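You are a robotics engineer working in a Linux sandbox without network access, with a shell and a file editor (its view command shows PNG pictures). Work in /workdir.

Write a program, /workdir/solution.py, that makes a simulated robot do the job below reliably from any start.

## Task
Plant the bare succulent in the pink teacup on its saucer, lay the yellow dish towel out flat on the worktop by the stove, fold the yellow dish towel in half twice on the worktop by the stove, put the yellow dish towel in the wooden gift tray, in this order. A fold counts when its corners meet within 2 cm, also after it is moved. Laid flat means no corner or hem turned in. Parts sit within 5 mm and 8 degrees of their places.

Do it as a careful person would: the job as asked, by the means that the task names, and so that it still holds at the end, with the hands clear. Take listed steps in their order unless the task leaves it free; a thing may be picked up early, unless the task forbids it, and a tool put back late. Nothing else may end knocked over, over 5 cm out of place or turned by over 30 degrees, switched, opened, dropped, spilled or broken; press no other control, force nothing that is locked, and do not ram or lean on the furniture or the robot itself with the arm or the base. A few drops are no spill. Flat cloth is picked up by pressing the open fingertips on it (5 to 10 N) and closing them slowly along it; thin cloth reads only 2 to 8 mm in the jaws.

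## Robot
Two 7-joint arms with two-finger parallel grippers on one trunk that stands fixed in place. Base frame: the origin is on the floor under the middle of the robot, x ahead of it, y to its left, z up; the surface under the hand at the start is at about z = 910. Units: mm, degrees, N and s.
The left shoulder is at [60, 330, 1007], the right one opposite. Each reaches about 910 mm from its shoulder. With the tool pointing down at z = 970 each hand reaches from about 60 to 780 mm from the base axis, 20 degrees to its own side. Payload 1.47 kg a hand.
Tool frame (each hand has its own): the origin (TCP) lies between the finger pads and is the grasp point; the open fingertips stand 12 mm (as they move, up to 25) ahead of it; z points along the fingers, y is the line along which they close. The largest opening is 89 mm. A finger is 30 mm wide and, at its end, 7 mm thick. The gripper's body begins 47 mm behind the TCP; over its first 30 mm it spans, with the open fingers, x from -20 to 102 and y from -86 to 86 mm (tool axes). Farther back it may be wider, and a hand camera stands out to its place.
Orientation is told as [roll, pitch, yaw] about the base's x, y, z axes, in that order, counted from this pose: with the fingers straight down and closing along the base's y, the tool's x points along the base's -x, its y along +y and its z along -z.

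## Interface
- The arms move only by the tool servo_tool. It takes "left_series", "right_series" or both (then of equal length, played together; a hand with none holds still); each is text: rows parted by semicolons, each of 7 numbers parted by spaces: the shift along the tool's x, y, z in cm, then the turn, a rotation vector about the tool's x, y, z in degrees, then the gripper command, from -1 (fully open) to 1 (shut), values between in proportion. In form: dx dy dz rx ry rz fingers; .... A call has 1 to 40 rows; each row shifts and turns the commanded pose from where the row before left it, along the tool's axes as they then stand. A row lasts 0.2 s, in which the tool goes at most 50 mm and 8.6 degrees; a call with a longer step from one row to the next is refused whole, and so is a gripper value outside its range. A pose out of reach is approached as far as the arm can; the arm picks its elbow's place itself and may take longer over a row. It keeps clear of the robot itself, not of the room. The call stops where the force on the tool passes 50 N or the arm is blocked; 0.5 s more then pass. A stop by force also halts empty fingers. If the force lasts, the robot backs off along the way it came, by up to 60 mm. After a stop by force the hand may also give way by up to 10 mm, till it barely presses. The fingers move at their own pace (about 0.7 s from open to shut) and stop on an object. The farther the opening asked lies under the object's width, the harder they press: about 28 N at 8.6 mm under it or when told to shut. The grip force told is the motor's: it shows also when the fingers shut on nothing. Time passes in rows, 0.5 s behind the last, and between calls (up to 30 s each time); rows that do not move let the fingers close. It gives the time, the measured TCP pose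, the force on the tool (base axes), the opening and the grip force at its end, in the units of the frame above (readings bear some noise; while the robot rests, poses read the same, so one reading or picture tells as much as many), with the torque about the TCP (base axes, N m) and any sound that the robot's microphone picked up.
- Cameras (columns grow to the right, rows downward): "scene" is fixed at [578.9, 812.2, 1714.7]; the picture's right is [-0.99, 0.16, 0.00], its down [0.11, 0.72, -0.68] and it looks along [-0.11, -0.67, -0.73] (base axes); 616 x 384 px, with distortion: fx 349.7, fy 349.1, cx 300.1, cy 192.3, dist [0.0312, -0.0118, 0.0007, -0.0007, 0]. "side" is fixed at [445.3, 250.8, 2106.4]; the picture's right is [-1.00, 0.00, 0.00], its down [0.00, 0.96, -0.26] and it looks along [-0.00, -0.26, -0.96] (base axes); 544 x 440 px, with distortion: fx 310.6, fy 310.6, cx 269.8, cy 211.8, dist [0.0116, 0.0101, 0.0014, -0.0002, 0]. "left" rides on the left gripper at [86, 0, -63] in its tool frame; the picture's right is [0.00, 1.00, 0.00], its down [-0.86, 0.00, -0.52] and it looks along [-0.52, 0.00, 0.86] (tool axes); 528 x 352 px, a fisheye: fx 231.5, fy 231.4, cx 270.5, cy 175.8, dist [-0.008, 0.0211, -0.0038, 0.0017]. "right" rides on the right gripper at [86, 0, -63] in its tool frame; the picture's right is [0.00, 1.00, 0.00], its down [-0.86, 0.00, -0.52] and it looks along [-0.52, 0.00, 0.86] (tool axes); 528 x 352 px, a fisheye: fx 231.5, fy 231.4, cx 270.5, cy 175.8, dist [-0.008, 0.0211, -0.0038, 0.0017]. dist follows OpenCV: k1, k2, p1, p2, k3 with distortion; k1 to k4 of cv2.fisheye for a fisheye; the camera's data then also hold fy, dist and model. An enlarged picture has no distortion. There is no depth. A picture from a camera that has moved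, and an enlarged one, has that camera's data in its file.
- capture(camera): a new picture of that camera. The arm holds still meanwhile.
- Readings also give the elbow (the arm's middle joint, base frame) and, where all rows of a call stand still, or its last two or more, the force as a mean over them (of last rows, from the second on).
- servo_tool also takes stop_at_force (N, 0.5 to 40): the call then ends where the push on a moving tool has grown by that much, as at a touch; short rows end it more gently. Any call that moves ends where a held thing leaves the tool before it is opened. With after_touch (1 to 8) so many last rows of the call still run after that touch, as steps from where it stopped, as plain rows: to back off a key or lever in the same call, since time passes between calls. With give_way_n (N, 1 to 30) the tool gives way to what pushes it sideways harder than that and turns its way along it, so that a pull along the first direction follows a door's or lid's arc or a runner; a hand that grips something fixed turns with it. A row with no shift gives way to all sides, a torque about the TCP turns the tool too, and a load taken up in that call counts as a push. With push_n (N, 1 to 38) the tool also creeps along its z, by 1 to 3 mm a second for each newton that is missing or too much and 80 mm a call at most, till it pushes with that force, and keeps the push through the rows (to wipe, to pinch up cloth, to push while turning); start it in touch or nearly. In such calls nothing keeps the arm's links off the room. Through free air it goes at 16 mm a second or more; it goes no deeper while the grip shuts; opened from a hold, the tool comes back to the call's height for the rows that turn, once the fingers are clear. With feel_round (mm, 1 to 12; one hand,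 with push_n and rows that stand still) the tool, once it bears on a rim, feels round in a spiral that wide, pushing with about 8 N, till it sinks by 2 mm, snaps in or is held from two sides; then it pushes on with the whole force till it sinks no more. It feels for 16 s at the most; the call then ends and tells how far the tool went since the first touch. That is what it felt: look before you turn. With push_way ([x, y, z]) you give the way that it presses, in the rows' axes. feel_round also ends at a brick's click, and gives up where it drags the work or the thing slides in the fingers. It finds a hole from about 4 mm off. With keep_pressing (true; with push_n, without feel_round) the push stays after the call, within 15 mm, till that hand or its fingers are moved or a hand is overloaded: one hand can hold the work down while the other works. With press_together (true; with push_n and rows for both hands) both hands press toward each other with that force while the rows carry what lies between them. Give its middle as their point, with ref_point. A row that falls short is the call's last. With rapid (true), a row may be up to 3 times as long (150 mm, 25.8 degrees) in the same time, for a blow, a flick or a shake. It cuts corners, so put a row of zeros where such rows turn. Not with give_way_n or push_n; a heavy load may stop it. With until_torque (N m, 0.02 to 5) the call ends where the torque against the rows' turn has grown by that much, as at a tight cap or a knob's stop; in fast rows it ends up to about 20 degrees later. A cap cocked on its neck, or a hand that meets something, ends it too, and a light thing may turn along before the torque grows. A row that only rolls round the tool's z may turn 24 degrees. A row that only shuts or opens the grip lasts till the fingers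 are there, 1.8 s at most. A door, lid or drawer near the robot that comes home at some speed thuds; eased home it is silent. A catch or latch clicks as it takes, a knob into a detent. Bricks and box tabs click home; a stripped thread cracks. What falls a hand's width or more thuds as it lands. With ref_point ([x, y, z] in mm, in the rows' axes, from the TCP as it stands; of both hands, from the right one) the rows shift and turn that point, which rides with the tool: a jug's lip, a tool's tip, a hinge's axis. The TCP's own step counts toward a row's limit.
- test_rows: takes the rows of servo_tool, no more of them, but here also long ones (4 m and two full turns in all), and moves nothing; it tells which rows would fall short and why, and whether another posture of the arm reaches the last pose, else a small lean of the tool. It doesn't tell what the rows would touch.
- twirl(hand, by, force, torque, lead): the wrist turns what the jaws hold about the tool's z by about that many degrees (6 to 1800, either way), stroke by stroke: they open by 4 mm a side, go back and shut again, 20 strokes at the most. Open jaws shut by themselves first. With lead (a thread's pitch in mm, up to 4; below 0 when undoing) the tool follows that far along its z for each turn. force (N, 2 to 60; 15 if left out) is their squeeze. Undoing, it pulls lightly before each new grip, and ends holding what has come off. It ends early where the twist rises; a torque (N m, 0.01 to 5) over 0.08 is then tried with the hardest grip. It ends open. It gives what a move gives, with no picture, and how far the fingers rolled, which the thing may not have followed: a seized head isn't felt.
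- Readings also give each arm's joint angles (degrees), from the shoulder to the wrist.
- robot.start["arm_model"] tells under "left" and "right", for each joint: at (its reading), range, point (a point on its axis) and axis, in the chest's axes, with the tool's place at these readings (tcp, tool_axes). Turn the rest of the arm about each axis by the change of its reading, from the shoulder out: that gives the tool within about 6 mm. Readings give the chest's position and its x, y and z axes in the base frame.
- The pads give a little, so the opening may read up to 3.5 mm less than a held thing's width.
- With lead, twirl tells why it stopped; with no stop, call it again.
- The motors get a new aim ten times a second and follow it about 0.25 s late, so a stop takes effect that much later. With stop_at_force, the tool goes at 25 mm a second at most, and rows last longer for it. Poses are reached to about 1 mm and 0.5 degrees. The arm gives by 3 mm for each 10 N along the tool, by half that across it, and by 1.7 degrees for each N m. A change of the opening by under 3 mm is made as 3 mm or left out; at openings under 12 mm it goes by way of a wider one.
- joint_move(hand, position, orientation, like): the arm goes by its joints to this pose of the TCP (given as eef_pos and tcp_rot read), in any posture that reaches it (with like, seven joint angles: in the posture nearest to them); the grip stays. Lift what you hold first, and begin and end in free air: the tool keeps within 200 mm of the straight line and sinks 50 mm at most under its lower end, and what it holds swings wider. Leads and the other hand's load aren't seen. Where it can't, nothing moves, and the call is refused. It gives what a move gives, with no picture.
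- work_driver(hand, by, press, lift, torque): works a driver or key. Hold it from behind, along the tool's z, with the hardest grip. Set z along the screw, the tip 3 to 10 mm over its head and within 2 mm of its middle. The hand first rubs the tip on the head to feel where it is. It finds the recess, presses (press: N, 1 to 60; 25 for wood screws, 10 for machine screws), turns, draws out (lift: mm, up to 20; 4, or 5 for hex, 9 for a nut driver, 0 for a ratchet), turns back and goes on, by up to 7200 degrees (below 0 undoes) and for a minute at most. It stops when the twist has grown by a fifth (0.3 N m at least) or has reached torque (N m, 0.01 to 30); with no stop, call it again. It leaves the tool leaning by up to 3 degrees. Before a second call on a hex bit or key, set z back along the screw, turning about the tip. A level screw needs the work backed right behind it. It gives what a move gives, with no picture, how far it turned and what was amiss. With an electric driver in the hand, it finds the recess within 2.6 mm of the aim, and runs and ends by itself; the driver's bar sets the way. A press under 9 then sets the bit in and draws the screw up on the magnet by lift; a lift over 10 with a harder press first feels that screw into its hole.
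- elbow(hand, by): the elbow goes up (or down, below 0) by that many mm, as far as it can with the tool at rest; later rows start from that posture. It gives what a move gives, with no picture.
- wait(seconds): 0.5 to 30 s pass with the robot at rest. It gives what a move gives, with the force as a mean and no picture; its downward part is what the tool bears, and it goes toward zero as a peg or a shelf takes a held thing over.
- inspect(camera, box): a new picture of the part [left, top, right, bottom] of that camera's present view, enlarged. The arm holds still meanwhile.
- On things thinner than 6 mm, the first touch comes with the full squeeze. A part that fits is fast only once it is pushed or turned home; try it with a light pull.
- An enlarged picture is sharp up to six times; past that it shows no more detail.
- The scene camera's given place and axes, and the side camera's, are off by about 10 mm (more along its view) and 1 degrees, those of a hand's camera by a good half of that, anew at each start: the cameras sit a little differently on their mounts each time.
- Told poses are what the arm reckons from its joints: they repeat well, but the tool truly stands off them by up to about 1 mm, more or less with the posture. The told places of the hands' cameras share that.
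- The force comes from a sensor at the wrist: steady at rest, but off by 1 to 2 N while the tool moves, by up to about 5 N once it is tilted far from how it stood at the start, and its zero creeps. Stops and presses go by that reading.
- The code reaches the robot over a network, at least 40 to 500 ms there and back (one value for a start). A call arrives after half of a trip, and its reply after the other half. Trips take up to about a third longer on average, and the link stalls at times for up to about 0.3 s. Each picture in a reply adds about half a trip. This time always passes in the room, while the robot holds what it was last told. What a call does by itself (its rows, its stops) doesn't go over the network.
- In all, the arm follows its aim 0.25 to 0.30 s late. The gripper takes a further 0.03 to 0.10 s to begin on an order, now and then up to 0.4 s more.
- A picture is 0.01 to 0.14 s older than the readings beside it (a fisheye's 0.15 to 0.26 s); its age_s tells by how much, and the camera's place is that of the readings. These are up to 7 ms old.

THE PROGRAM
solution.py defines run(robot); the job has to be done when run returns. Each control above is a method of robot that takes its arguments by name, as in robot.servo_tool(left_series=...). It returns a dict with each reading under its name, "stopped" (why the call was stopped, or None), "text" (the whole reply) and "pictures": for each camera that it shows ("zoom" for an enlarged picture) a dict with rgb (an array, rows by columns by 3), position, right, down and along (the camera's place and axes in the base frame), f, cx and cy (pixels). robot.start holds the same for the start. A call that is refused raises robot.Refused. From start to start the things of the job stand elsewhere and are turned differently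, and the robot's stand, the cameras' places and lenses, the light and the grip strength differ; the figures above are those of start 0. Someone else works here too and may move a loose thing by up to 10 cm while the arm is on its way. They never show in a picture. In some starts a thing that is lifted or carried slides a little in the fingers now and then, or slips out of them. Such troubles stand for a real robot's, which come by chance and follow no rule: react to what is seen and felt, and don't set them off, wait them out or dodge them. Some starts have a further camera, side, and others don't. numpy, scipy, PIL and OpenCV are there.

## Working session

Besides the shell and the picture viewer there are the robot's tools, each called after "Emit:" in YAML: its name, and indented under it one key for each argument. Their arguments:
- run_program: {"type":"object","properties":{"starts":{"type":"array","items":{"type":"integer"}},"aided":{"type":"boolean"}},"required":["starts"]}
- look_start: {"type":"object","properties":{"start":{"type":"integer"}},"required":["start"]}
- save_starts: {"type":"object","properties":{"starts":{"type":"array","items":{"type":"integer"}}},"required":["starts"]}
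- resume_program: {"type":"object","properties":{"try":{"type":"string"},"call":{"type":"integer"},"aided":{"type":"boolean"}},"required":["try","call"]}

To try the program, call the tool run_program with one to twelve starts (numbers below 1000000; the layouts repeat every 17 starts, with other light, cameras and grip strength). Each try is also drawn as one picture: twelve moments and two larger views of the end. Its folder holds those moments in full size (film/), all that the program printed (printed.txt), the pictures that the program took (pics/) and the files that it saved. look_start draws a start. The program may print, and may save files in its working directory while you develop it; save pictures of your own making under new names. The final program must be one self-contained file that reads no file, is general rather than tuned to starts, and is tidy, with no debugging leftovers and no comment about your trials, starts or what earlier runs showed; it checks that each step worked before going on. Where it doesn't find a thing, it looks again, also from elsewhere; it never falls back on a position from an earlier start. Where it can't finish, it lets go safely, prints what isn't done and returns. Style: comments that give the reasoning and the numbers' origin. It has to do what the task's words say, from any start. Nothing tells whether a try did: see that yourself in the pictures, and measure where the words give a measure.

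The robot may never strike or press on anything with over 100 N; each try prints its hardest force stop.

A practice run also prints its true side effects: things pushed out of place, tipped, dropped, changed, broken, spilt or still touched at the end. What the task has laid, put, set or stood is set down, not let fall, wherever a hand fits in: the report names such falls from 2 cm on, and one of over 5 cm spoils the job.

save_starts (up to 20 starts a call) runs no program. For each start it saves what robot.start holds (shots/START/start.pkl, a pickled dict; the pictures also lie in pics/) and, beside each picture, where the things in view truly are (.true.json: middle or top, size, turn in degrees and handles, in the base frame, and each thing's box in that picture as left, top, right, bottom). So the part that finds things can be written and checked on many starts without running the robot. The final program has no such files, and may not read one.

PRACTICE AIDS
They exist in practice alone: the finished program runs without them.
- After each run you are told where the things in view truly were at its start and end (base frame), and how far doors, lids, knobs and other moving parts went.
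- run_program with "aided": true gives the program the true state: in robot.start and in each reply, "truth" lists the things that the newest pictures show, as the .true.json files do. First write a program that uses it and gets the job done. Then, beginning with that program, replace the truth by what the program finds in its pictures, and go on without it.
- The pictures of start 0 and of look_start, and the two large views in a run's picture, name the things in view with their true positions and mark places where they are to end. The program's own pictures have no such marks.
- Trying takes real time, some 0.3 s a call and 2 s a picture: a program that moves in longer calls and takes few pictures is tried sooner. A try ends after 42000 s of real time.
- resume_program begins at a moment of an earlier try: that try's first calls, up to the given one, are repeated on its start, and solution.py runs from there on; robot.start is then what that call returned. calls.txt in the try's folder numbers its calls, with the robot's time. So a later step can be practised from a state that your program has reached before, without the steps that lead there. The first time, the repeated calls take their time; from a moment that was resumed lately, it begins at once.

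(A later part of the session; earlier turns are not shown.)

```bash
cd /workdir && cat src/f_towel.py
```

```text
LONG, SHORT = 450.0, 315.0  # the towel's sides, measured on its outline


def tips_ahead(width):
    """How far the fingertips stand ahead of the TCP at this opening (the fingers swing on
    links); felt by touching the worktop."""
    return np.interp(width, [0, 20, 40, 50, 60, 76, 89], [24.3, 24.8, 23.6, 22.5, 20.7, 16.7, 11.8])


class Pinch:
    """Where and how the jaws gather the cloth. steady is the level direction toward the
    finger that is to stay in place, so that the rest of the towel is not dragged along."""

    def __init__(self, xy, yaw, width, inward, steady=(0.0, 0.0)):
        self.xy, self.yaw, self.width = np.array(xy, float), yaw, width
        self.inward, self.steady = inward, np.array(steady, float)

    @classmethod
    def across(cls, tip, depth=18.0, width=46.0):
        """Closes across the tip: it takes up least cloth, but some tips only buckle downward."""
        return cls(tip.xy + depth * way(tip.inward), tip.inward, width, tip.inward)

    @classmethod
    def deep(cls, tip):
        return cls.across(tip, 30, 80)

    @classmethod
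    def along(cls, tip, hem):
        """Closes along a hem, from just outside the corner to 60 mm in, the fingers' 30 mm
        wholly on the cloth: that raises a pleat at any corner."""
        u, normal = way(tip.hems[hem]), tip.hems[hem] + (-90 if hem else 90)
        return cls(tip.xy + 25 * u + 15 * way(normal), normal, 70.0, tip.inward, u)


class Unfolder:
    """Opens the towel out on the strip of worktop straight ahead, where both hands reach."""

    def __init__(self, arms, eyes):
        self.arms, self.eyes = arms, eyes
        self.others = []  # the things that stand beside that strip
        self.xy = np.array([(FRONT + WALL) / 2, 0.0])  # where to look for the towel first
        self.held = {}  # per holding hand: the corner's inward heading, counted from the yaw

    def look(self, hand, xy, half, height):
        target = at(xy, TABLE)
        self.arms.travel({hand: vantage(hand, target, INWARD[hand], height)})
        return Cloth(self.eyes, self.eyes.close_up(hand, target, half), Sheet.around(xy, half, 1.0))

    def overview(self, half=300):
        """The whole towel, seen from over its middle, wherever it lies."""
        self.arms.travel({"right": parked("right")})
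        for _ in range(4):
            guess, cloth = self.xy, self.look("left", self.xy, half, 460)
            if not cloth.found:
                seen = (Cloth(self.eyes, view, WORKTOP) for view in sweep(self.eyes))
                cloth = next((cloth for cloth in seen if cloth.found), None)
                if cloth is None:
                    raise Failed("the towel was not found")
                self.arms.travel({"right": parked("right")})
            self.xy = cloth.sheet.xy[cloth.mask].mean(0)
            if dist(self.xy, guess) < 30:
                break
        return cloth

    def go(self, goals):
        if not self.arms.travel(goals):
            raise Again(self.arms.now["stopped"] or "a pose was out of reach")

    def holds(self, hand):
        # A pleat reads 2 mm and more in the jaws, a single layer a little over 1.
        return hand in self.held and self.arms.opening(hand) > 0.7

    def carry(self, goals, **options):
        """A move that ends the step if a hand loses the cloth or cannot get there."""
        goals = {hand: [raised(hand, pose) for pose in poses] for hand, poses in goals.items()}
        arrived = self.arms.move(goals, **options)
        if not all(map(self.holds, self.held)):
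            raise Again("the towel slipped out")
        if not arrived and not ("stop_at_force" in options and self.arms.now["stopped"]):
            raise Again(self.arms.now["stopped"] or "a pose was out of reach")

    def through(self, *stations, **options):
        self.carry({hand: [poses[hand] for poses in stations] for hand in HANDS}, **options)

    def pinch(self, hand, pinch):
        """Pinches the cloth up and lifts it a little; True if the hand holds it."""
        arms = self.arms
        yaw = pinch.yaw + (180 if wrist_room(hand, pinch.xy, pinch.yaw) < 20 else 0)
        # The fingertips feel their way down from above the tray's rim, which is 40 mm high.
        pose = in_reach(hand, Pose(at(pinch.xy, TABLE + 50), wrist_yaw(hand, pinch.xy, yaw), width=pinch.width))
        above = pose.shifted(-tips_ahead(pinch.width) * pose.axes[:, 2])
        self.go({hand: above})
        if not arms.touch(hand, 60) or above.p[2] - arms.place(hand)[2] < 20:
            return False
        # The arm gives 3 mm for 10 N, so 2.2 mm below the touch presses with about 7 N.
        arms.move({hand: [arms.aim[hand].but(width=w).shifted(
            at(pinch.steady * (pinch.width - w) / 2, tips_ahead(w) - tips_ahead(pinch.width) - 2.2))
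            for w in pinch.width * np.r_[1, np.linspace(1, 0, 7)]]})
        arms.move({hand: arms.aim[hand].but(width=0).shifted(35 * UP)})
        if arms.opening(hand) > 1.7:
            self.held[hand] = wrap(pinch.inward - arms.aim[hand].yaw)
        else:
            self.release(hand)
        return hand in self.held

    def release(self, *hands, width=60.0):
        for hand in hands:
            self.held.pop(hand, None)
        self.arms.move({hand: self.arms.aim[hand].but(width=width) for hand in hands}, least_rows=2)

    def put_down(self):
        """Lays what still hangs from a hand back on the worktop, and parks the hands."""
        arms = self.arms
        holder = next(filter(self.holds, HANDS), None)
        free = [hand for hand in HANDS if hand != holder]
        self.release(*free)
        arms.travel({hand: parked(hand) for hand in free})
        if holder:
            pose, y = arms.aim[holder].but(lean=(0, 0)), SIDE[holder] * 90
            path = [raised(holder, pose.but(p=p, yaw=yaw)) for p, yaw in (
                (at(pose.p, 1450), pose.yaw), ((420, -y, 1450), INWARD[holder]), ((450, y, 960), INWARD[holder]))]
            arms.move({holder: path})
            self.release(holder)
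            arms.travel({holder: parked(holder)})
            self.xy = np.array([440.0, 0.0])

    def take_tip(self, hand, near, *styles):
        """Looks closely at the tip near that place and pinches it, in each style in turn; gives
        the tip, or None."""
        for style in styles:
            tips = [tip for tip in self.look(hand, near, 100, 200).tips() if dist(tip.xy, near) < 60]
            if not tips:
                break
            tip = min(tips, key=lambda tip: dist(tip.xy, near))
            if self.pinch(hand, style(tip)):
                return tip
            near = tip.xy
        return None

    def take_heap(self, cloth):
        """One hand takes the place that sticks out farthest, which is at or near a corner."""
        hand = "left" if self.xy[1] > -160 else "right"
        self.arms.travel({OTHER[hand]: parked(OTHER[hand])})
        # The hand needs worktop under its fingers, and room for its body beside them.
        tips = [tip for tip in cloth.tips() if FRONT + 25 < tip.xy[0] < WALL - 120 and abs(tip.xy[1]) < 250
                and dist(tip.xy, SHOULDER[hand]) > 250
                and all(thing.outside(tip.xy - thing.xy, thing.heading) > 70 for thing in self.others)]
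        tips.sort(key=lambda tip: 0.3 * (tip.angle + dist(tip.xy, SHOULDER[hand])) - dist(tip.xy, self.xy))
        middle = Pinch(np.clip(self.xy, (FRONT + 40, -np.inf), (WALL - 120, np.inf)), INWARD[hand], 80, 0)
        if not (any(self.take_tip(hand, tip.xy, Pinch.across, Pinch.deep) for tip in tips[:2])
                or self.pinch(hand, middle)):
            raise Again("the towel could not be picked up")
        self.held[hand] = 0.0  # a bunched grip has no way that it must face
        return hand

    def facing(self, hand, xy, inward):
        """The yaw that points the held corner's cloth this way, as far as the wrist allows."""
        out = heading(np.asarray(xy[:2]) - SHOULDER[hand])
        return float(np.clip(180 + wrap(inward - self.held[hand] - 180), out + 20, out + 340))

    def trail(self, holder):
        """Hangs the towel from one hand and drags its lowest corner out flat on the worktop;
        gives that corner's place and the length that hung."""
        arms, taker, side = self.arms, OTHER[holder], SIDE[holder]
        start, end = -side * 180, side * 270
        hold = Pose((370, start, 1480), self.facing(holder, (370, start), INWARD[holder]), width=0)
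        watch = Pose((330, start - side * 260, 1150), INWARD[taker], (0, side * 60))
        up = arms.aim[holder].but(p=at(arms.aim[holder].p, 1300), lean=(0, 0))
        self.carry({holder: [up, hold], taker: [parked(taker), watch]})
        hanging = Cloth(self.eyes, self.eyes.snap(taker), Sheet((120, 880), (620, 1450), 2.0, True), start)
        # Held near its middle, the towel ends above the camera's view, at half its diagonal.
        length = hold.p[2] - hanging.ring[:, 1].min() if hanging.found else 280.0
        # Going down more slowly than along, the tip trails instead of folding under.
        low = TABLE + max(length - 190, 80)
        path = ((370, start, min(hold.p[2], low + 210)), (385, start + 0.6 * (end - start), low), (400, end, low))
        self.carry({holder: [hold.but(p=p) for p in path]})
        cloth = self.look(taker, (385, end - side * 280), 260, 400)
        if not cloth.found:
            raise Again("the towel's tip is not in view")
        return cloth.ring[np.argmax(np.linalg.norm(cloth.ring - (400, end), axis=1))], length

    def abreast(self, x, z, span, facing=0.0, lean=0.0):
        """Both hands side by side. Each corner points at the other hand, turned by facing toward
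        the robot; close together, the wrists clear each other only within 40 degrees of INWARD."""
        poses, most = {}, 40 if facing else 180
        for hand in HANDS:
            xy = (x, SIDE[hand] * span / 2)
            yaw = np.clip(self.facing(hand, xy, INWARD[hand] - SIDE[hand] * facing),
                          INWARD[hand] - most, INWARD[hand] + most)
            poses[hand] = in_reach(hand, Pose(at(xy, z), yaw, (lean, 0), 0), 0.0)
        return poses

    def tauten(self, x, z, least, most, facing=0.0):
        """Draws the hands apart till the cloth pulls; gives how far apart they are then."""
        self.through(self.abreast(x, z, least, facing))
        self.through(self.abreast(x, z, most, facing), stop_at_force=2.5)
        return dist(self.arms.place("left"), self.arms.place("right"))

    def take_diagonal(self, cloth):
        """Hand over hand to two opposite corners: whatever the towel hangs by, its lowest point
        is a corner, and from a corner it is the opposite one. Gives the span between the hands."""
        holder = self.take_heap(cloth)
        for _ in range(6):
            taker = OTHER[holder]
            near, length = self.trail(holder)
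            hem = 0 if taker == "right" else 1  # the one that keeps the wrist from its stops
            tip = self.take_tip(taker, near, lambda tip: Pinch.along(tip, hem) if tip.square else Pinch.across(tip),
                                lambda tip: Pinch.along(tip, 1 - hem))
            if not tip:
                continue
            span = self.tauten(470, 1250, max(length - 160, 220), 590)
            # The diagonal is 549 mm, of which each pinch takes up about 20.
            if span > 495 and tip.square:
                return span
            self.through(self.abreast(470, 1250, max(span - 100, 220)))
            self.release(holder)
            holder = taker
        raise Again("two opposite corners were not found")

    def take_short_edge(self, span):
        """Lays the towel down doubled along its diagonal. Each free corner then sticks out as a
        tip, and shares a short edge with the nearer end; the upper flap's pair is taken."""
        self.through(self.abreast(560, 1170, span - 4), self.abreast(310, 960, span - 4))
        self.release("right")
        cloth = self.look("right", (470, 0), 280, 360)
        flaps = {}
        for hand in HANDS:
            end = (310, SIDE[hand] * span / 2)
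            tips = [tip for tip in cloth.tips() if tip.xy[0] > 400 and 200 < dist(tip.xy, end) < 345]
            if tips:
                flaps[hand] = max(tips, key=lambda tip: tip.xy[0])
        if not flaps:
            raise Again("the doubled towel shows no corner")
        # The flaps' patterns lie 20 degrees apart, and where they overlap the upper one's shows.
        shown = cloth.weave((440, np.mean([tip.xy[1] for tip in flaps.values()]) * (len(flaps) - 1)), 40)
        keeper = min(flaps, key=lambda hand: abs(wrap(4 * (
            cloth.weave(flaps[hand].xy + 50 * way(flaps[hand].inward), 40) - shown))))
        if keeper == "right":
            self.release("left")
            self.arms.travel({"left": parked("left")})
            ring = self.look("right", (320, -200), 170, 300).ring
            if not (len(ring) and self.take_tip("right", ring[ring[:, 1].argmin()], Pinch.across, Pinch.deep)):
                raise Again("the doubled towel's end could not be pinched")
        short = lambda tip: Pinch.along(tip, HANDS.index(keeper))
        if not self.take_tip(OTHER[keeper], flaps[keeper].xy, short, short):
            raise Again("a corner could not be pinched")

    def spread(self):
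        """Lifts the short edge, lets the far hem hang past the worktop's front and draws the
        towel back up over that edge, which smooths it."""
        arms = self.arms
        self.through({hand: arms.aim[hand].shifted(120 * UP) for hand in HANDS})
        span = self.tauten(400, 1430, 190, 330, 45) - 4
        self.through(self.abreast(175, 1410, span, 45, 30), self.abreast(160, 1240, span, 45, 15),
                     self.abreast(330, 1150, span, 45), self.abreast(560, 1000, span, 45),
                     self.abreast(680, 945, span, 45), speed=180)
        self.release(*HANDS, width=70)
        arms.travel({hand: arms.aim[hand].but(p=at(arms.aim[hand].p, CRUISE)) for hand in HANDS})
        self.xy = np.array([460.0, 0.0])

    def unfold(self, cloth):
        self.take_short_edge(self.take_diagonal(cloth))
        self.spread()
```

```bash
cd /workdir && cat src/g_fold.py
```

```text
OVERHANG = 27.0  # of a hem past the worktop's front: more would droop out of the finger's way
INSET = 25.0     # from the towel's side to a finger's middle
PULL = 3.0       # past the lying corners, which draws the slack out of the upper half
LIFT = 45.0      # of a fold's path over the line along which limp cloth would hang plumb


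def turned(xy, about, degrees):
    cos, sin = way(degrees)
    return about + np.array([[cos, -sin], [sin, cos]]) @ (np.asarray(xy[:2]) - about)


def splay(hand, span):
    """The sideways lean that keeps the wrists 170 mm apart."""
    return np.array([0.0, -SIDE[hand] * max(0.0, 170 - span) / 8.5])


def on_pad(end, yaw, lean, width):
    """The leaning pose in which the lower finger's pad ends at this point."""
    pose = Pose(end, yaw, lean, width)
    _, across, along = pose.axes.T
    return pose.but(p=end - tips_ahead(width) * along + np.sign(across[2]) * width / 2 * across)


class Folder(Unfolder):
    """Smooths, folds and carries the opened towel. A pinch would leave a pleat and take one
    layer only, so from here on a hem is slid over the worktop's front and held by its faces."""

    def __init__(self, arms, eyes):
        super().__init__(arms, eyes)
        self.cloth = self.patch = None  # the newest overview, and the figure that fits it
        self.span = 0.0                 # between the hands on a hem
        self.smoothed = 0               # how often it has been laid anew since it was unfolded
        self.folds = 0                  # how many neat folds it was last seen to have

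    def measure(self, half=300):
        self.cloth = self.overview(half)
        self.patch = Patch(self.cloth)
        return self.patch

    def slide(self, poses, about, turn, goal):
        """Presses open fingertips on the towel and moves it as a whole: turned about a point,
        which goes to the goal. The layers hold on to each other better than to the worktop."""
        arms = self.arms
        self.go(poses)
        for hand in poses:
            arms.touch(hand, 40)
        pressed = {hand: arms.aim[hand].shifted(-3 * UP) for hand in poses}  # about 10 N
        arms.move({hand: [pose.but(p=at(turned(pose.p, about, turn * s) + s * (goal - about), pose.p[2]),
                                   yaw=pose.yaw + turn * s) for s in np.linspace(0, 1, 4)]
                   for hand, pose in pressed.items()}, speed=80, turn_rate=25)
        arms.move({hand: arms.aim[hand].shifted(50 * UP) for hand in poses})

    def slant(self):
        """The turn that would bring the nearer short edge square to the worktop's front."""
        return wrap(90 - heading(np.subtract(*self.patch.short_edge())))

    def turn(self, by):
        """Turns the folded towel about its middle under one hand, unless a short edge faces
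        the robot already."""
        if abs(self.slant()) > 45:
            self.xy = np.array([410.0, 0.0])
            self.slide({"left": Pose(at(self.patch.centre, TABLE + 42), 180 - by / 2)}, self.patch.centre, by, self.xy)
            self.measure(230)

    def overhang(self):
        """Slides the towel till its near short edge sticks out over the worktop's front."""
        ends = self.patch.short_edge()
        middle, width = np.mean(ends, axis=0), dist(*ends)
        turn, span = self.slant(), max(width - 90, 110)
        self.slide({hand: Pose(at(turned(middle + (90, SIDE[hand] * span / 2), middle, -turn), TABLE + 42),
                               INWARD[hand] - turn, splay(hand, span)) for hand in HANDS},
                   middle, turn, np.array([FRONT - OVERHANG, 0.0]))
        self.span = width - 2 * INSET

    def near_corner(self, hand, guess):
        """Where the near corner of the lying layer is on this hand's side, seen from where the
        hand stands. It is told from its two edges, clear of the fingers."""
        view = self.eyes.close_up(hand, at(guess, TABLE), 90)
        cloth = Cloth(self.eyes, view, Sheet.around(guess, 100, 1.0))
        inward = np.array([1.0, -SIDE[hand]])
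        ring = cloth.ring * inward
        if not cloth.found:
            raise Again("a corner is not where it should be")
        corner = ring[np.argmin(ring.sum(1))]
        for axis, marks in ((0, (4, 8, 12, 16, 20)), (1, (28, 32, 36, 40, 44))):
            strips = [ring[np.abs(ring[:, 1 - axis] - corner[1 - axis] - mark) < 3, axis] for mark in marks]
            corner[axis] = np.median([strip.min() for strip in strips if len(strip)] or corner[axis])
        return corner * inward

    def near_corners(self, x):
        half = self.span / 2 + INSET
        corners = np.array([self.near_corner(hand, np.array([x, SIDE[hand] * half])) for hand in HANDS])
        if abs(dist(*corners) - 2 * half) > 35 or np.abs(corners[:, 0] - x).max() > 60:
            raise Again("a corner is not where it should be")
        return corners

    def hem(self, xy, z, lean=35.0, skew=0.0, width=0.0):
        """Both hands on a hem whose middle is at xy, z above the worktop. The fingers lean along
        the heading skew, square to the hem."""
        poses = {}
        for hand in HANDS:
            end = at(xy + SIDE[hand] * self.span / 2 * way(skew + 90), TABLE + z)
            tilt = turned((lean, 0) + splay(hand, self.span), np.zeros(2), skew)
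            tilt = raised(hand, on_pad(end, INWARD[hand] + skew, tilt, width).shifted(10 * UP)).lean
            poses[hand] = on_pad(end, INWARD[hand] + skew, tilt, width)
        return poses

    def take_hem(self):
        """Takes the overhanging hem at both corners; gives how deep each lies in the jaws."""
        arms = self.arms
        self.through(self.hem((FRONT - 10, 0), 120, width=OPEN))
        corners = self.near_corners(FRONT - OVERHANG)
        # A drooping hem is a tenth longer than it looks, and the pads end 6 mm from the front.
        depth = (FRONT - corners[:, 0]) * 1.1 - 6
        if depth.min() < 8:
            raise Again("the hem does not stick out far enough")
        y, self.span = corners[:, 1].mean(), dist(*corners) - 2 * INSET
        # The lower fingers go down outside the hem, in under it, and up with it.
        self.through(*[self.hem((FRONT + dx, y), z, width=OPEN) for dx, z in ((-37, 20), (-37, -35), (-8, -35))])
        self.through(self.hem((FRONT - 7, y), 7, width=OPEN), speed=60)
        self.through(*[self.hem((FRONT - 7, y), 7, width=w) for w in (70, 52, 36, 22, 10, 0, 0)])
        self.held = dict.fromkeys(HANDS, 0.0)
        self.through(self.hem((200, y), 70))
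        # The corners slide inward on the rising fingers, so the hem is drawn straight again.
        before = dist(arms.place("left"), arms.place("right"))
        self.span += 36
        self.through(self.hem((200, y), 70), speed=9, stop_at_force=2.0)
        self.span += dist(arms.place("left"), arms.place("right")) - before - 36 - 5
        return depth

    def comb(self, length, depth):
        """Hangs the towel beyond the worktop's front, so that its end is drawn up over that edge
        and lands flat instead of tucking under."""
        self.through(self.hem((200, 0), length + 15, 20), self.hem((150, 0), length + 15, 20),
                     self.hem((150, 0), length - depth, 20), speed=170)

    def let_go(self, *steps):
        """Opens and draws the lower fingers out from under the hem, by hem()'s arguments."""
        self.held = {}
        self.through(*[self.hem(*step) for step in steps], speed=70)

    def lay_again(self):
        """Turns the towel end for end; the corners that were pinched hang free and fall flat."""
        self.overhang()
        self.take_hem()
        self.comb(LONG - 20, 200)
        self.through(self.hem((330, 0), 200, 20), self.hem((560, 0), 70, 0), self.hem((665, 0), 10, -8), speed=140)
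        self.let_go(*[((665 + dx, 0), z, -8, 0, width) for dx, z, width in
                      ((0, 10, 25), (0, 8, 50), (0, 8, 50), (40, 8, 50), (40, 80, 50))])
        self.xy = np.array([450.0, 0.0])

    def lay_hem(self, xy, z, lean, skew, back):
        self.let_go(*[(xy - by * way(skew), z + up, lean, skew, width) for by, up, width in
                      ((0, 0, 12), (0, 0, 24), (0, 0, 24), (back, 3, 24), (back + 5, 70, 24))])

    def is_open(self):
        """Whether a short edge faces the robot, fit to be taken by its corners."""
        ends = self.patch.short_edge()
        return (self.cloth.area > 0.62 * LONG * SHORT and 200 < dist(*ends) < SHORT + 30
                and cdist(ends, self.cloth.ring).min(1).max() < 32 and abs(self.slant()) < 40)

    def press_corners(self):
        """A corner that has been pinched may stay standing up, and the jaws would then fold it
        in. It is tipped over outward and pressed down; True if there was one."""
        arms, pressed = self.arms, False
        for hand, end in zip(HANDS, self.patch.short_edge()):
            # Only from right above does a standing corner show as missing from the outline.
            arms.travel({OTHER[hand]: parked(OTHER[hand])})
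            cloth = self.look(hand, end, 90, 250)
            if cloth.found and end[0] > FRONT + 5 and 15 < cdist([end], cloth.ring).min() < 36:
                u = way(-self.slant() - SIDE[hand] * 45)
                yaw = wrist_yaw(hand, end, heading(u) - SIDE[hand] * 90)
                sweep = [Pose(at(end + along * u, TABLE + tips_ahead(0) + z), yaw, width=0)
                         for along, z in ((75, 40), (75, 12), (25, 13), (18, 7))]
                self.go({hand: sweep[0]})
                arms.move({hand: sweep[1:]}, speed=45)
                arms.touch(hand, 15)
                pressed = True
        arms.travel({"right": parked("right")})
        return pressed

    def is_flat(self):
        """Whether the outline is the towel's full rectangle. The least corner or hem that the
        cloth turns in takes 20 mm off it; the outline is good to about 5."""
        self.measure()
        if self.is_open() and self.press_corners():
            self.measure()
        sides = np.sort(self.patch.sides) - 5
        return self.patch.flaw < 12 and np.abs(sides - (SHORT, SHORT, LONG, LONG)).max() < 12

    def flatten(self):
        """Lays an open towel anew, up to twice from each end; else unfolds it."""
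        if self.is_open() and self.smoothed < 4:
            self.smoothed += 1
            self.lay_again()
        else:
            self.smoothed = 0
            self.unfold(self.cloth)

    def lay_flat(self):
        persist(self.flatten, self.put_down, self.is_flat, tries=14)

    def has_folds(self, folds):
        """Whether the outline is that of so many neat folds. Each layer adds about 3 mm to it.
        Corners that miss by 20 mm along the last fold's way add 10 more, and sideways 20."""
        halved, whole = (LONG / 2, SHORT) if folds == 1 else (SHORT / 2, LONG / 2)
        excess = np.sort(self.patch.sides) - (halved, halved, whole, whole) - 3 * 2 ** folds
        return self.patch.flaw < 15 and excess.min() > -20 and (excess < (9, 9, 17, 17)).all()

    def fold(self):
        """Hangs the towel by its near hem, trails the lower half out away from the robot, turns
        back and lays the held corners on the two that lie."""
        length = SHORT if self.folds else LONG
        self.turn(90)
        self.overhang()
        depth = self.take_hem()
        free, rise, x = length - depth.mean(), length / 2 - depth.mean(), 285.0
        self.comb(free, 60)
        self.through(self.hem((150 + 0.5 * free, 0), 0.55 * free, 20), self.hem((x + 0.8 * free, 0), 0.3 * free, 20),
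                     self.hem((x + length / 2 + 15, 0), rise - 15, 5), speed=140)
        ends = self.near_corners(x) + np.outer(depth + 3, (1, 0))  # the outline is 3 mm too wide
        end, skew = ends.mean(0), heading(ends[0] - ends[1]) - 90
        u = way(skew)
        # The cloth bows out on its way down, and a crease stays where it first forms. On a lower
        # path it would form past the middle, and the upper half would drag the lower one along.
        self.through(self.hem(end + (rise - LIFT / 2) * u, rise + LIFT / 2, 5, skew),
                     self.hem(end + 30 * u, 30 + LIFT, 35, skew), self.hem(end - PULL * u, 15, 45, skew), speed=100)
        self.lay_hem(end - PULL * u, 15, 45, skew, 45)
        self.xy = end + (length / 4 - 25) * u
        self.measure(230)
        if not self.has_folds(self.folds + 1):
            raise Again("the fold's corners do not meet")
        self.folds += 1

    def put_in(self, tray):
        """Hangs the twice folded towel by the edge that has its corners, and lays it in the tray
        from the far wall toward the near one."""
        self.turn(-90)
        self.overhang()
        self.arms.travel({"right": parked("right")})
        tray.slide_to(*LOADING)
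        free = LONG / 2 - self.take_hem().mean() + 5
        self.folds = 0  # once it is over the tray, it can only be picked up as a heap
        u = way(tray.heading)
        over = lambda along, z, lean: self.hem(tray.xy + along * u, z, lean, tray.heading)
        self.through(self.hem((300, 0), free + 70), over(135, free + 70, 35), speed=150)
        self.through(over(130, free + 20, 35), over(60, free - 30, 35), over(-45, 60, 28), over(-79, 25, 22), speed=100)
        self.lay_hem(tray.xy - 79 * u, 25, 22, tray.heading, 18)
        self.xy = tray.xy
        self.measure(230)
        # The tray's walls are 7 mm thick.
        if tray.outside(self.patch.corners - tray.xy, tray.heading).max() > -5:
            raise Again("the towel is not wholly in the tray")
        if not self.has_folds(2):
            raise Again("the folds have come apart")
```

```bash
cd /workdir && cat src/b_view.py src/c_eyes.py src/e_things.py
```

```text
TABLE = 910.0                  # the worktop's height, from the task's description
FRONT, WALL = 198.0, 822.0     # its front edge and the wall behind it, as x


class Sheet:
    """A grid on which pictures are laid out: rows along x, columns along y, or along z if it
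    stands upright."""

    def __init__(self, low, high, step, upright=False):
        self.low, self.step, self.upright = np.array(low, float), step, upright
        self.shape = tuple(np.round((np.array(high) - self.low) / step).astype(int) + 1)
        self.xy = self.point(np.moveaxis(np.indices(self.shape), 0, -1))

    @classmethod
    def around(cls, centre, half, step):
        return cls(np.asarray(centre[:2]) - half, np.asarray(centre[:2]) + half, step)

    def point(self, cell):
        return self.low + np.asarray(cell) * self.step

    def read(self, layer, xy):
        """The layer's values at these points; zero off the grid."""
        cells = np.moveaxis((np.asarray(xy) - self.low) / self.step, -1, 0)
        flat = ndimage.map_coordinates(layer.astype(np.float32), cells.reshape(2, -1), order=1)
        return flat.reshape(cells.shape[1:])


class View:
    """A hand camera's picture with its pose. mount holds the camera's shift (mm) and turn
    (degrees) on the hand, in its own axes, against the place that the robot tells. Only the
    part down to lowest (rad under the axis) is used: the fingertips begin at 0.15."""

    def __init__(self, hand, picture, mount, lowest=0.13):
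        self.hand, self.picture, self.rgb = hand, picture, np.asarray(picture["rgb"])
        self.lowest = lowest
        told = np.array([picture[k] for k in ("right", "down", "along")], float).T
        self.axes = told @ Rotation.from_rotvec(mount[3:], degrees=True).as_matrix()
        self.eye = np.array(picture["position"], float) + told @ mount[:3]
        self.focal = np.array([picture["f"], picture.get("fy", picture["f"])], float)
        self.middle = np.array([picture["cx"], picture["cy"]], float)

    def pixel(self, points):
        """Where the points lie in the picture, and whether they show there."""
        local = (np.asarray(points, float) - self.eye) @ self.axes
        across = np.maximum(np.linalg.norm(local[..., :2], axis=-1, keepdims=True), 1e-9)
        angle = np.arctan2(across, local[..., 2:])
        if self.picture.get("model") == "fisheye":
            radius = angle * np.polyval([*self.picture["dist"][::-1], 1.0], angle ** 2)
        else:
            radius = np.tan(np.minimum(angle, 1.5))
        side = local[..., :2] / across
        uv = self.middle + self.focal * radius * side
        inside = (uv >= 1).all(-1) & (uv <= np.array(self.rgb.shape[1::-1]) - 2).all(-1)
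        # The lens goes dark from 1.08 rad out.
        return uv, inside & (angle[..., 0] < 1.05) & ((angle * side)[..., 1] < self.lowest)

    def lay_out(self, sheet, level=TABLE):
        """The picture as seen square on to the sheet, true for what lies at that level."""
        points = np.dstack([sheet.xy, np.full(sheet.shape, level)])
        uv, seen = self.pixel(points[..., [0, 2, 1]] if sheet.upright else points)
        return cv2.remap(self.rgb, uv.astype(np.float32), None, cv2.INTER_LINEAR), seen


def grain_matches(views, sheet):
    """Pairs of places at which two views put the same patch of the worktop's grain."""
    half, search = 16, 11  # cells of 2 mm: 64 mm patches, and twice the mounts' stated error
    grains = []
    for view in views:
        rgb, seen = view.lay_out(sheet)
        grey = np.log(rgb.mean(2, dtype=np.float32) + 10)
        # Only the dark top itself lies at a known height: not its glare, nor what stands on it.
        level = cv2.GaussianBlur(grey, (0, 0), 3)
        seen &= (level < np.median(level[seen]) + 0.5) & (vividness(rgb) < 0.3)
        clear = ndimage.minimum_filter(seen, 2 * half + 5, mode="constant")
        grains.append((cv2.GaussianBlur(grey, (0, 0), 0.8) - level, clear))
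    found, edge = [], half + search
    for i, j in zip(*np.triu_indices(len(views), 1)):
        (one, clear), (two, clear_too) = grains[i], grains[j]
        spots = np.argwhere((clear & clear_too)[edge:-edge:half, edge:-edge:half]) * half + edge
        for r, c in spots:
            score = cv2.matchTemplate(two[r - edge:r + edge + 1, c - edge:c + edge + 1],
                                      one[r - half:r + half + 1, c - half:c + half + 1],
                                      cv2.TM_CCOEFF_NORMED)
            y, x = np.unravel_index(score.argmax(), score.shape)
            if score[y, x] > 0.55 and 0 < min(y, x) and max(y, x) < 2 * search:
                slope = np.array(np.gradient(score[y - 1:y + 2, x - 1:x + 2]))[:, 1, 1]
                bend = np.array([np.diff(score[y - 1:y + 2, x], 2), np.diff(score[y, x - 1:x + 2], 2)])
                shift = np.array([y, x]) - search - slope / np.minimum(bend[:, 0], -1e-6)
                found.append((i, j, *sheet.point((r, c)), *sheet.point(shift + (r, c))))
    return np.array(found).reshape(-1, 6)


def vividness(rgb):
    smooth = cv2.GaussianBlur(rgb.astype(np.float32), (0, 0), 1.5)
    return np.ptp(smooth, axis=2) / (smooth.max(2) + 40)


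def calibrate(views):
    """The cameras' mounts that make these views, taken with differently turned wrists, agree
    on the worktop's grain. The stated error of some 5 mm would miss the saucer's well."""
    sheet = Sheet((FRONT, -700), (WALL, 700), 2.0)
    mounts = np.zeros(12)

    def remounted(values):
        return [View(v.hand, v.picture, values.reshape(2, 6)[HANDS.index(v.hand)]) for v in views]

    for _ in range(2):
        current = remounted(mounts)
        matches = grain_matches(current, sheet)
        which = matches[:, :2].astype(int)
        points = np.dstack([matches[:, 2:].reshape(-1, 2, 2), np.full(which.shape, TABLE)])
        eyes, axes = np.array([v.eye for v in current]), np.array([v.axes for v in current])
        rays = np.einsum("nkij,nki->nkj", axes[which], points - eyes[which])

        def misses(values):
            trial = remounted(values)
            eye = np.array([v.eye for v in trial])[which]
            ray = np.einsum("nkij,nkj->nki", np.array([v.axes for v in trial])[which], rays)
            hit = eye + ray * (TABLE - eye[..., 2:]) / ray[..., 2:]
            return np.r_[(hit[:, 0, :2] - hit[:, 1, :2]).ravel(), values / np.tile([6, 6, 6, .6, .6, .6], 2)]

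        mounts = least_squares(misses, mounts, loss="cauchy", f_scale=1.0).x
    return dict(zip(HANDS, mounts.reshape(2, 6)))


CAMERA = np.array([86.0, 0.0, -63.0])    # a hand's camera in its tool frame
SIGHT = np.array([-0.26, 0.0, 0.966])    # the middle of its free view, clear of the fingertips


def vantage(hand, target, yaw, height):
    """A pose whose camera looks at the target from this far above it: straight down if the
    arm reaches, else from as little toward the shoulder as it takes."""
    for pull in range(0, 600, 10):
        eye = target + at(pull * unit(SHOULDER[hand] - target[:2]), height)
        pose = Pose(eye, yaw)
        for _ in range(8):
            pose.lean += np.degrees(unit(target - eye) - pose.axes @ SIGHT)[:2]
        pose.p = eye - pose.axes @ CAMERA
        if stretch(hand, pose) < 620:
            break
    return pose.but(yaw=wrist_yaw(hand, pose.p, yaw))


class Eyes:
    """The hands' cameras, with their mounts and colour casts as measured on the worktop."""

    def __init__(self, arms):
        self.arms = arms
        self.mount = {hand: np.zeros(6) for hand in HANDS}
        self.cast = {}

    def snap(self, hand, **options):
        picture = self.arms.call("capture", camera=hand)["pictures"][hand]
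        return View(hand, picture, self.mount[hand], **options)

    def close_up(self, hand, target, radius):
        """An enlarged picture of what lies within this radius of the target."""
        wide = self.snap(hand)
        uv, _ = wide.pixel(target)
        half = max(30, wide.focal[0] * np.arctan2(radius, dist(target, wide.eye)))
        size = np.array(wide.rgb.shape[1::-1])
        uv = np.clip(uv, 30, size - 30)
        box = np.r_[np.maximum(uv - half, 0), np.minimum(uv + half, size)]
        reply = self.arms.call("inspect", camera=hand, box=[int(v) for v in box])
        return View(hand, reply["pictures"]["zoom"], self.mount[hand])

    def survey(self):
        """Three views from each hand, a quarter turn apart, which settle the mounts and show
        the whole worktop."""
        views = []
        for x, y, z, turn, lean in ((400, 330, 1270, 0, (0, 0)), (500, 250, 1240, 90, (12, 0)),
                                    (420, 270, 1230, 180, (0, 0))):
            self.arms.move({hand: Pose((x, SIDE[hand] * y, z), INWARD[hand] - SIDE[hand] * turn, lean)
                            for hand in HANDS})
            self.arms.call("wait", seconds=0.5)
            views += [self.snap(hand) for hand in HANDS]
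        self.mount = calibrate(views)
        views = [View(view.hand, view.picture, self.mount[view.hand]) for view in views]
        sheet = Sheet((FRONT + 10, -500), (WALL - 10, 500), 4.0)
        for hand in HANDS:
            laid = [view.lay_out(sheet) for view in views if view.hand == hand]
            tone = np.log(np.vstack([rgb[seen] for rgb, seen in laid]) + 4.0)
            bare = tone[:, 1] < np.median(tone[:, 1])  # the darker half is worktop
            self.cast[hand] = np.median(tone[bare] - tone[bare, 1:2], axis=0)
        return views

    def tones(self, view, sheet, level=TABLE):
        """Layers of log brightness, red over green, and green over blue, with where they were
        seen. The colours count from the worktop's, which takes out light and camera."""
        rgb, seen = view.lay_out(sheet, level)
        tone = np.log(cv2.GaussianBlur(rgb.astype(np.float32), (0, 0), 0.8) + 4) - self.cast[view.hand]
        red, green, blue = np.moveaxis(tone.astype(np.float32), -1, 0)
        return green, red - green, green - blue, seen


def pink(light, red, yellow):
    """The glaze measures 0.2 in red and -0.18 in yellow; nothing else here has both."""
    return np.minimum(red, -yellow) / 0.16


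def leaf(light, red, yellow):
    """The rosette measures about -0.3 in red. Grey things reach -0.13, and the garden things
    nearby are far bluer or yellower."""
    return np.minimum((-red - 0.12) / 0.12, (0.45 - np.abs(yellow)) / 0.1)


def wood(light, red, yellow):
    """The tray measures 0.07 and more in red and 0.13 and more in yellow, but is not as purely
    yellow as the towel."""
    return np.minimum(np.minimum(red / 0.07, yellow / 0.14), (0.4 + 2 * red - yellow) / 0.15)


class Thing:
    """A rigid thing, known by its colour and by its outline at one height over its foot: a
    circle (half is its radius) or a rectangle (half its length and width)."""

    def __init__(self, name, colour, height, half):
        self.name, self.colour, self.height, self.half = name, colour, height, np.atleast_1d(half)
        self.xy, self.heading, self.foot = None, 0.0, TABLE

    def outside(self, offsets, degrees):
        """How far these offsets from its middle lie outside the outline."""
        if len(self.half) == 1:
            return np.linalg.norm(offsets, axis=-1) - self.half[0]
        return (np.abs(offsets @ np.c_[way(degrees), way(degrees + 90)]) - self.half).max(-1)

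    def fit(self, layer, sheet, headings):
        """Where the outline best parts the layer's high values inside from low ones outside."""
        band = 4 * sheet.step
        cells = int((np.linalg.norm(self.half) + 2 * band) / sheet.step)
        offsets = Sheet.around((0, 0), cells * sheet.step, sheet.step).xy
        found = []
        for degrees in headings:
            edge = self.outside(offsets, degrees) / band
            kernel = -edge * np.exp(-edge ** 2 * 2)
            kernel /= 2 * np.where(edge < 0, kernel[edge < 0].sum(), -kernel[edge > 0].sum())
            score = cv2.filter2D(layer.astype(np.float32), -1, kernel, borderType=cv2.BORDER_CONSTANT)
            cell = np.unravel_index(score.argmax(), score.shape)
            found.append((score[cell], sheet.point(cell), degrees))
        return max(found, key=lambda match: match[0])

    def layer(self, eyes, views, sheet, level):
        """1 where the views show its colour, -1 where they don't, 0 where they show nothing."""
        total, count = 0.0, 0
        for view in views:
            *tones, seen = eyes.tones(view, sheet, level)
            total, count = total + seen * (2 * np.clip(self.colour(*tones), 0, 1) - 1), count + seen
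        return total / np.maximum(count, 1)

    def spot(self, eyes, views, sheet):
        """Notes where the views show it; False if under half its outline is to be seen."""
        layer = self.layer(eyes, views, sheet, self.foot + self.height)
        score, xy, degrees = self.fit(layer, sheet, [0] if len(self.half) == 1 else range(-90, 90, 4))
        if len(self.half) == 2:
            score, xy, degrees = self.fit(layer, sheet, degrees + np.arange(-3, 3.1, 0.5))
        self.score = score
        if score > 0.4:
            self.xy, self.heading = xy, degrees
        return score > 0.4


WORKTOP = Sheet((FRONT, -850), (WALL, 800), 3.0)


def sweep(eyes):
    """Views of the whole worktop from other places than the survey's, one by one."""
    for hand, y in (("right", -300), ("right", -620), ("left", 0), ("left", 300), ("left", 560)):
        for x, yaw in ((640, 180), (380, INWARD[hand])):
            eyes.arms.travel({hand: vantage(hand, at((x, y), TABLE), yaw, 420),
                              OTHER[hand]: parked(OTHER[hand])})
            yield eyes.snap(hand)


def find(eyes, thing, views=()):
    """Finds the thing in these views, or else looks for it all over the worktop."""
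    if views and thing.spot(eyes, views, WORKTOP):
        return
    if not any(thing.spot(eyes, [view], WORKTOP) for view in sweep(eyes)):
        raise Failed(f"the {thing.name} was not found")


def clutter(eyes, views):
    """The cells of WORKTOP that no view shows as bare: its tones stay within about 0.1."""
    bare = np.zeros(WORKTOP.shape, bool)
    for view in views:
        light, red, yellow, seen = eyes.tones(view, WORKTOP, TABLE + 10)
        odd = np.maximum(np.hypot(red, yellow) / 0.16, (light - np.median(light[seen])) / 0.7)
        bare |= seen & (cv2.GaussianBlur(np.minimum(odd, 2), (0, 0), 1.0) < 1)
    return ndimage.binary_opening(~bare)
```

```bash
cd /workdir && cat src/h_plant.py
```

```text
WELL = 5.0       # the height of the saucer's well, on which the cup stands
BEDDED = 17.0    # the height of the succulent's foot when it sits in the cup on the saucer
CLEAR_Y = -290   # from here on to the right the saucer is out of the towel's way


class Planter:
    """The right hand's work: the cup on its saucer, and the succulent in the cup.

    A grip is a pair of angles: the yaw counted from the way the arm points, which keeps the
    wrist alike from place to place, and the lean toward that yaw.
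    """

    hand = "right"

    def __init__(self, arms, eyes, views):
        self.arms, self.eyes = arms, eyes
        self.saucer = Thing("saucer", pink, 18, 56.5)
        self.cup = Thing("teacup", pink, 52, 27)
        self.plant = Thing("succulent", leaf, 52, 21)
        others = clutter(eyes, views)
        for thing in (self.saucer, self.cup, self.plant):
            find(eyes, thing, views)
            others &= thing.outside(WORKTOP.xy - thing.xy, 0) > 22
        self.room = gap_to(others, WORKTOP.step)
        self.goal, self.cup_grip = self.saucer.xy, (180, 0)

    def pose(self, xy, height, grip, width):
        """Leaning fingers stand back a little, so that their pads still meet the thing's middle."""
        yaw = heading(xy - SHOULDER[self.hand]) + grip[0]
        return Pose(at(xy - grip[1] / 6 * way(yaw), TABLE + height), yaw, grip[1] * way(yaw), width)

    def clearance(self, xy, moved):
        """The free radius round these places; the thing that is to be moved does not count."""
        free = WORKTOP.read(self.room, xy)
        for thing, radius in ((self.cup, 45), (self.plant, 26)):  # with handle and leaf tips
            if thing is not moved and thing.foot == TABLE:
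                free = np.minimum(free, np.linalg.norm(xy - thing.xy, axis=-1) - radius)
        return free

    def choose_grip(self, thing, goal, height, width, awkward=lambda yaw: 0.0):
        """The grip that keeps the hand clearest of the wall and of other things, both at the
        thing and at its goal, and within reach over both."""
        finger, link = width / 2 + 10, width / 2 + 42
        hull = np.array([(x, side * y, z) for x, y, z in (
            (-15, finger, 20), (15, finger, 20), (-20, link, -47), (20, link, -47), (60, 30, -47),
            (102, 25, -47), (-40, 40, -150), (40, 40, -150)) for side in (1, -1)])

        def cost(grip):
            poses = [self.pose(xy, height, grip, width) for xy in (thing.xy, goal)]
            points = np.array([pose.p + hull @ pose.axes.T for pose in poses])
            # Behind the fingers the hand has to pass over the cup, which is 52 mm high.
            hard = (np.maximum(points[..., 0] - (WALL - 15), 0).max()
                    + np.maximum(TABLE + 58 - points[:, 4:, 2], 0).max()
                    + max(max(stretch(self.hand, pose.shifted(80 * UP)) for pose in poses) - 635, 0))
            soft = np.maximum(25 - self.clearance(points[..., :2], thing), 0).sum() + awkward(poses[0].yaw)
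            return 100 * hard + soft + 0.7 * abs(grip[1]) + 0.05 * abs(grip[0] - 180)

        return min(((turn, lean) for turn in range(9, 352, 9) for lean in range(-45, 26, 5)), key=cost)

    def glance(self, thing):
        """Checks from right over the thing that nobody has moved it while the hand came; True if
        it has been, and its place is then noted anew. So slanting a view is good to 12 mm only."""
        before = thing.xy
        view = self.eyes.snap(self.hand, lowest=0.5)  # the thing shows between the fingers
        if not thing.spot(self.eyes, [view], Sheet.around(before, 170, 1.0)):
            raise Again(f"the {thing.name} is not where it was")
        if dist(thing.xy, before) < 16:
            thing.xy = before
        return thing.xy is not before

    def holding(self):
        """The jaws are never asked to shut on these things, so they push only on one of them."""
        return self.arms.now[self.hand + "_grip_force"] > 5 and self.arms.aim[self.hand].width > 0

    def move(self, *poses, **options):
        held = self.holding()
        arrived = self.arms.move({self.hand: list(poses)}, **options)
        if held and not self.holding():
            raise Again("what the hand carried slipped out")
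        if not arrived:
            raise Again(self.arms.now["stopped"] or "a pose was out of reach")

    def let_go(self):
        """Sets down what the hand holds, and withdraws."""
        if self.holding():
            self.arms.touch(self.hand, self.arms.place(self.hand)[2] - TABLE - 30, 2.0)
        self.withdraw()

    def withdraw(self):
        """Opens just clear of what stands between the fingers, and rises."""
        arms, hand = self.arms, self.hand
        pose = arms.aim[hand].but(width=max(arms.opening(hand) + 16 * self.holding(), arms.aim[hand].width))
        arms.move({hand: [pose] * 3 + [raised(hand, pose.but(p=at(pose.p, CRUISE)))]}, speed=120)

    def look_at(self, thing, height=240):
        """Finds the thing anew from straight above; gives the close view of it."""
        for _ in range(3):
            guess, target = thing.xy, at(thing.xy, TABLE + 40)
            self.arms.travel({self.hand: vantage(self.hand, target, 180, height)})
            view = self.eyes.close_up(self.hand, target, 110)
            if not thing.spot(self.eyes, [view], Sheet.around(guess, 130, 1.0)):
                self.arms.travel({self.hand: vantage(self.hand, target, 180, 400)})
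                find(self.eyes, thing, [self.eyes.snap(self.hand)])
            elif dist(thing.xy, guess) < 25:
                return view
        raise Again(f"the {thing.name} could not be seen clearly")

    def saucer_clear(self):
        """Chooses the saucer's place out of the towel's way, to the right and if it can toward
        the wall, and tells whether it stands there."""
        saucer = self.saucer
        self.look_at(saucer)
        places = np.vstack([saucer.xy, Sheet((380, -450), (680, -150), 10).xy.reshape(-1, 2)])
        far = np.linalg.norm(places - saucer.xy, axis=1)
        paths = saucer.xy + np.linspace(0, 1, 30)[:, None, None] * (places - saucer.xy)
        room = self.clearance(paths, saucer).min(0)
        cost = 3 * np.maximum(places[:, 1] - CLEAR_Y, 0) + 0.5 * np.maximum(560 - places[:, 0], 0) + 0.2 * far
        # A slide has to be worth it, and to pass the other things by more than the saucer's radius.
        self.goal = places[np.argmin(cost + 35 * (far > 0) + 1e4 * (room < min(70, room[0] - 2)))]
        return dist(self.goal, saucer.xy) == 0

    def slide_saucer(self):
        """Slides the empty saucer by a fingertip in its well."""
        arms, hand, saucer = self.arms, self.hand, self.saucer
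        grip = self.choose_grip(saucer, self.goal, 30, 0)
        arms.travel({hand: self.pose(saucer.xy, 110, grip, 0)})
        if self.glance(saucer):
            raise Again("the saucer has been moved")
        self.move(self.pose(saucer.xy, 45, grip, 0))
        arms.touch(hand, 25)
        arms.move({hand: self.pose(self.goal, arms.aim[hand].p[2] - TABLE, grip, 0)}, speed=80, push_n=4)
        arms.move({hand: arms.aim[hand].shifted(80 * UP)})
        saucer.xy = self.goal

    def handle(self, view):
        """The heading of the cup's handle: the pink that lies outside the cup's body."""
        sheet = Sheet.around(self.cup.xy, 50, 1.0)
        layer = self.cup.layer(self.eyes, [view], sheet, TABLE + 36)
        headings = np.arange(0, 360, 5.0)
        spokes = self.cup.xy + np.arange(36, 44)[:, None, None] * way(headings).T
        return headings[ndimage.gaussian_filter1d(sheet.read(layer, spokes).mean(0), 2, mode="wrap").argmax()]

    def reach(self, thing, grip, height, width):
        """Brings the open jaws down round the thing, with a stop at the first touch."""
        pose = lambda xy, over: self.pose(xy, thing.foot - TABLE + height + over, grip, width)
        self.arms.travel({self.hand: pose(thing.xy, 65)})
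        if thing.foot == TABLE and self.glance(thing):
            raise Again(f"the {thing.name} has been moved")
        self.move(pose(thing.xy, 50))
        self.move(pose(thing.xy, 0), stop_at_force=2.5)

    def bring(self, thing, grip, clear, seat, play):
        """Carries the held thing over the saucer, its foot at the height clear, and lowers it.
        If it lands more than play above its seat it is on an edge, and is tried a little aside."""
        arms, hand, saucer = self.arms, self.hand, self.saucer
        held = arms.aim[hand]
        above = held.p[2] - thing.foot
        level = lambda xy, foot: self.pose(xy, above + foot, grip, held.width)
        self.move(level(thing.xy, 78), level(saucer.xy, 78), speed=130)
        if self.glance(saucer):
            self.move(level(saucer.xy, 78), speed=130)
            saucer.spot(self.eyes, [self.eyes.snap(hand, lowest=0.5)], Sheet.around(saucer.xy, 100, 1.0))
        xy = saucer.xy
        landings = []
        for offset in [np.zeros(2)] + [(2 + play) * way(degrees) for degrees in (0, 180, 60, 240, 120, 300)] + [None]:
            last, xy = xy, min(landings, key=lambda landing: landing[0])[1] if offset is None else saucer.xy + offset
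            self.move(level(last, clear), level(xy, clear), speed=100)
            arms.touch(hand, clear, 2.0, 20)
            foot = arms.place(hand)[2] - TABLE - above
            landings.append((round(foot / play), xy))
            if foot < seat + play:
                break
        self.withdraw()

    def cup_seated(self):
        """Whether the cup's dark mouth, 24 mm in radius, shows over the saucer's middle."""
        view, cup = self.look_at(self.saucer), self.cup
        sheet = Sheet.around(self.saucer.xy, 60, 0.5)
        light = self.eyes.tones(view, sheet, TABLE + WELL + cup.height)[0]
        contrast, xy, _ = Thing("mouth", None, cup.height, 24).fit(np.median(light) - light, sheet, [0])
        cup.foot = TABLE
        if contrast > 0.12 and dist(xy, self.saucer.xy) < 25:
            cup.xy, cup.foot = xy, TABLE + WELL
        return dist(cup.xy, self.saucer.xy) < 3 and cup.foot > TABLE

    def put_cup(self):
        arms, hand, cup = self.arms, self.hand, self.cup
        if cup.foot == TABLE:
            handle = self.handle(self.look_at(cup))
            # The fingers pass the handle if they close at least 55 degrees from it.
            self.cup_grip = self.choose_grip(cup, self.saucer.xy, 38, 80,
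                                             lambda yaw: 10 * max(abs(wrap(2 * (yaw - handle))) - 70, 0))
        self.reach(cup, self.cup_grip, 38, 80)
        arms.move({hand: arms.aim[hand].but(width=45)}, least_rows=4)
        if not (self.holding() and arms.opening(hand) < 58):
            raise Again("the teacup is not in the jaws")
        self.bring(cup, self.cup_grip, 22, WELL, 1.5)

    def planted(self, within=3.7):
        """Whether the rosette shows over the saucer's middle; the view is good to about 1 mm."""
        view, plant = self.look_at(self.saucer), self.plant
        last, plant.foot = plant.xy, TABLE + BEDDED
        if not (plant.spot(self.eyes, [view], Sheet.around(self.saucer.xy, 60, 1.0))
                and dist(plant.xy, self.saucer.xy) < 20):
            plant.xy, plant.foot = last, TABLE
        return dist(plant.xy, self.saucer.xy) < within and plant.foot > TABLE

    def put_plant(self):
        arms, hand, plant = self.arms, self.hand, self.plant
        if plant.foot == TABLE:
            self.look_at(plant)
        grip = self.choose_grip(plant, self.saucer.xy, 70, 66)
        self.reach(plant, grip, 70, 66)
        # Closing in the smallest steps, the jaws stop at the lightest grip that they can give.
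        for width in range(52, 36, -3):
            arms.move({hand: arms.aim[hand].but(width=width)}, least_rows=2)
            if self.holding():
                return self.bring(plant, grip, 66, BEDDED, 5.0)
        raise Again("the succulent is not in the jaws")

    def make_room(self):
        persist(self.slide_saucer, self.let_go, self.saucer_clear)

    def run(self):
        persist(self.put_cup, self.let_go, self.cup_seated)
        persist(self.put_plant, self.let_go, self.planted)
```

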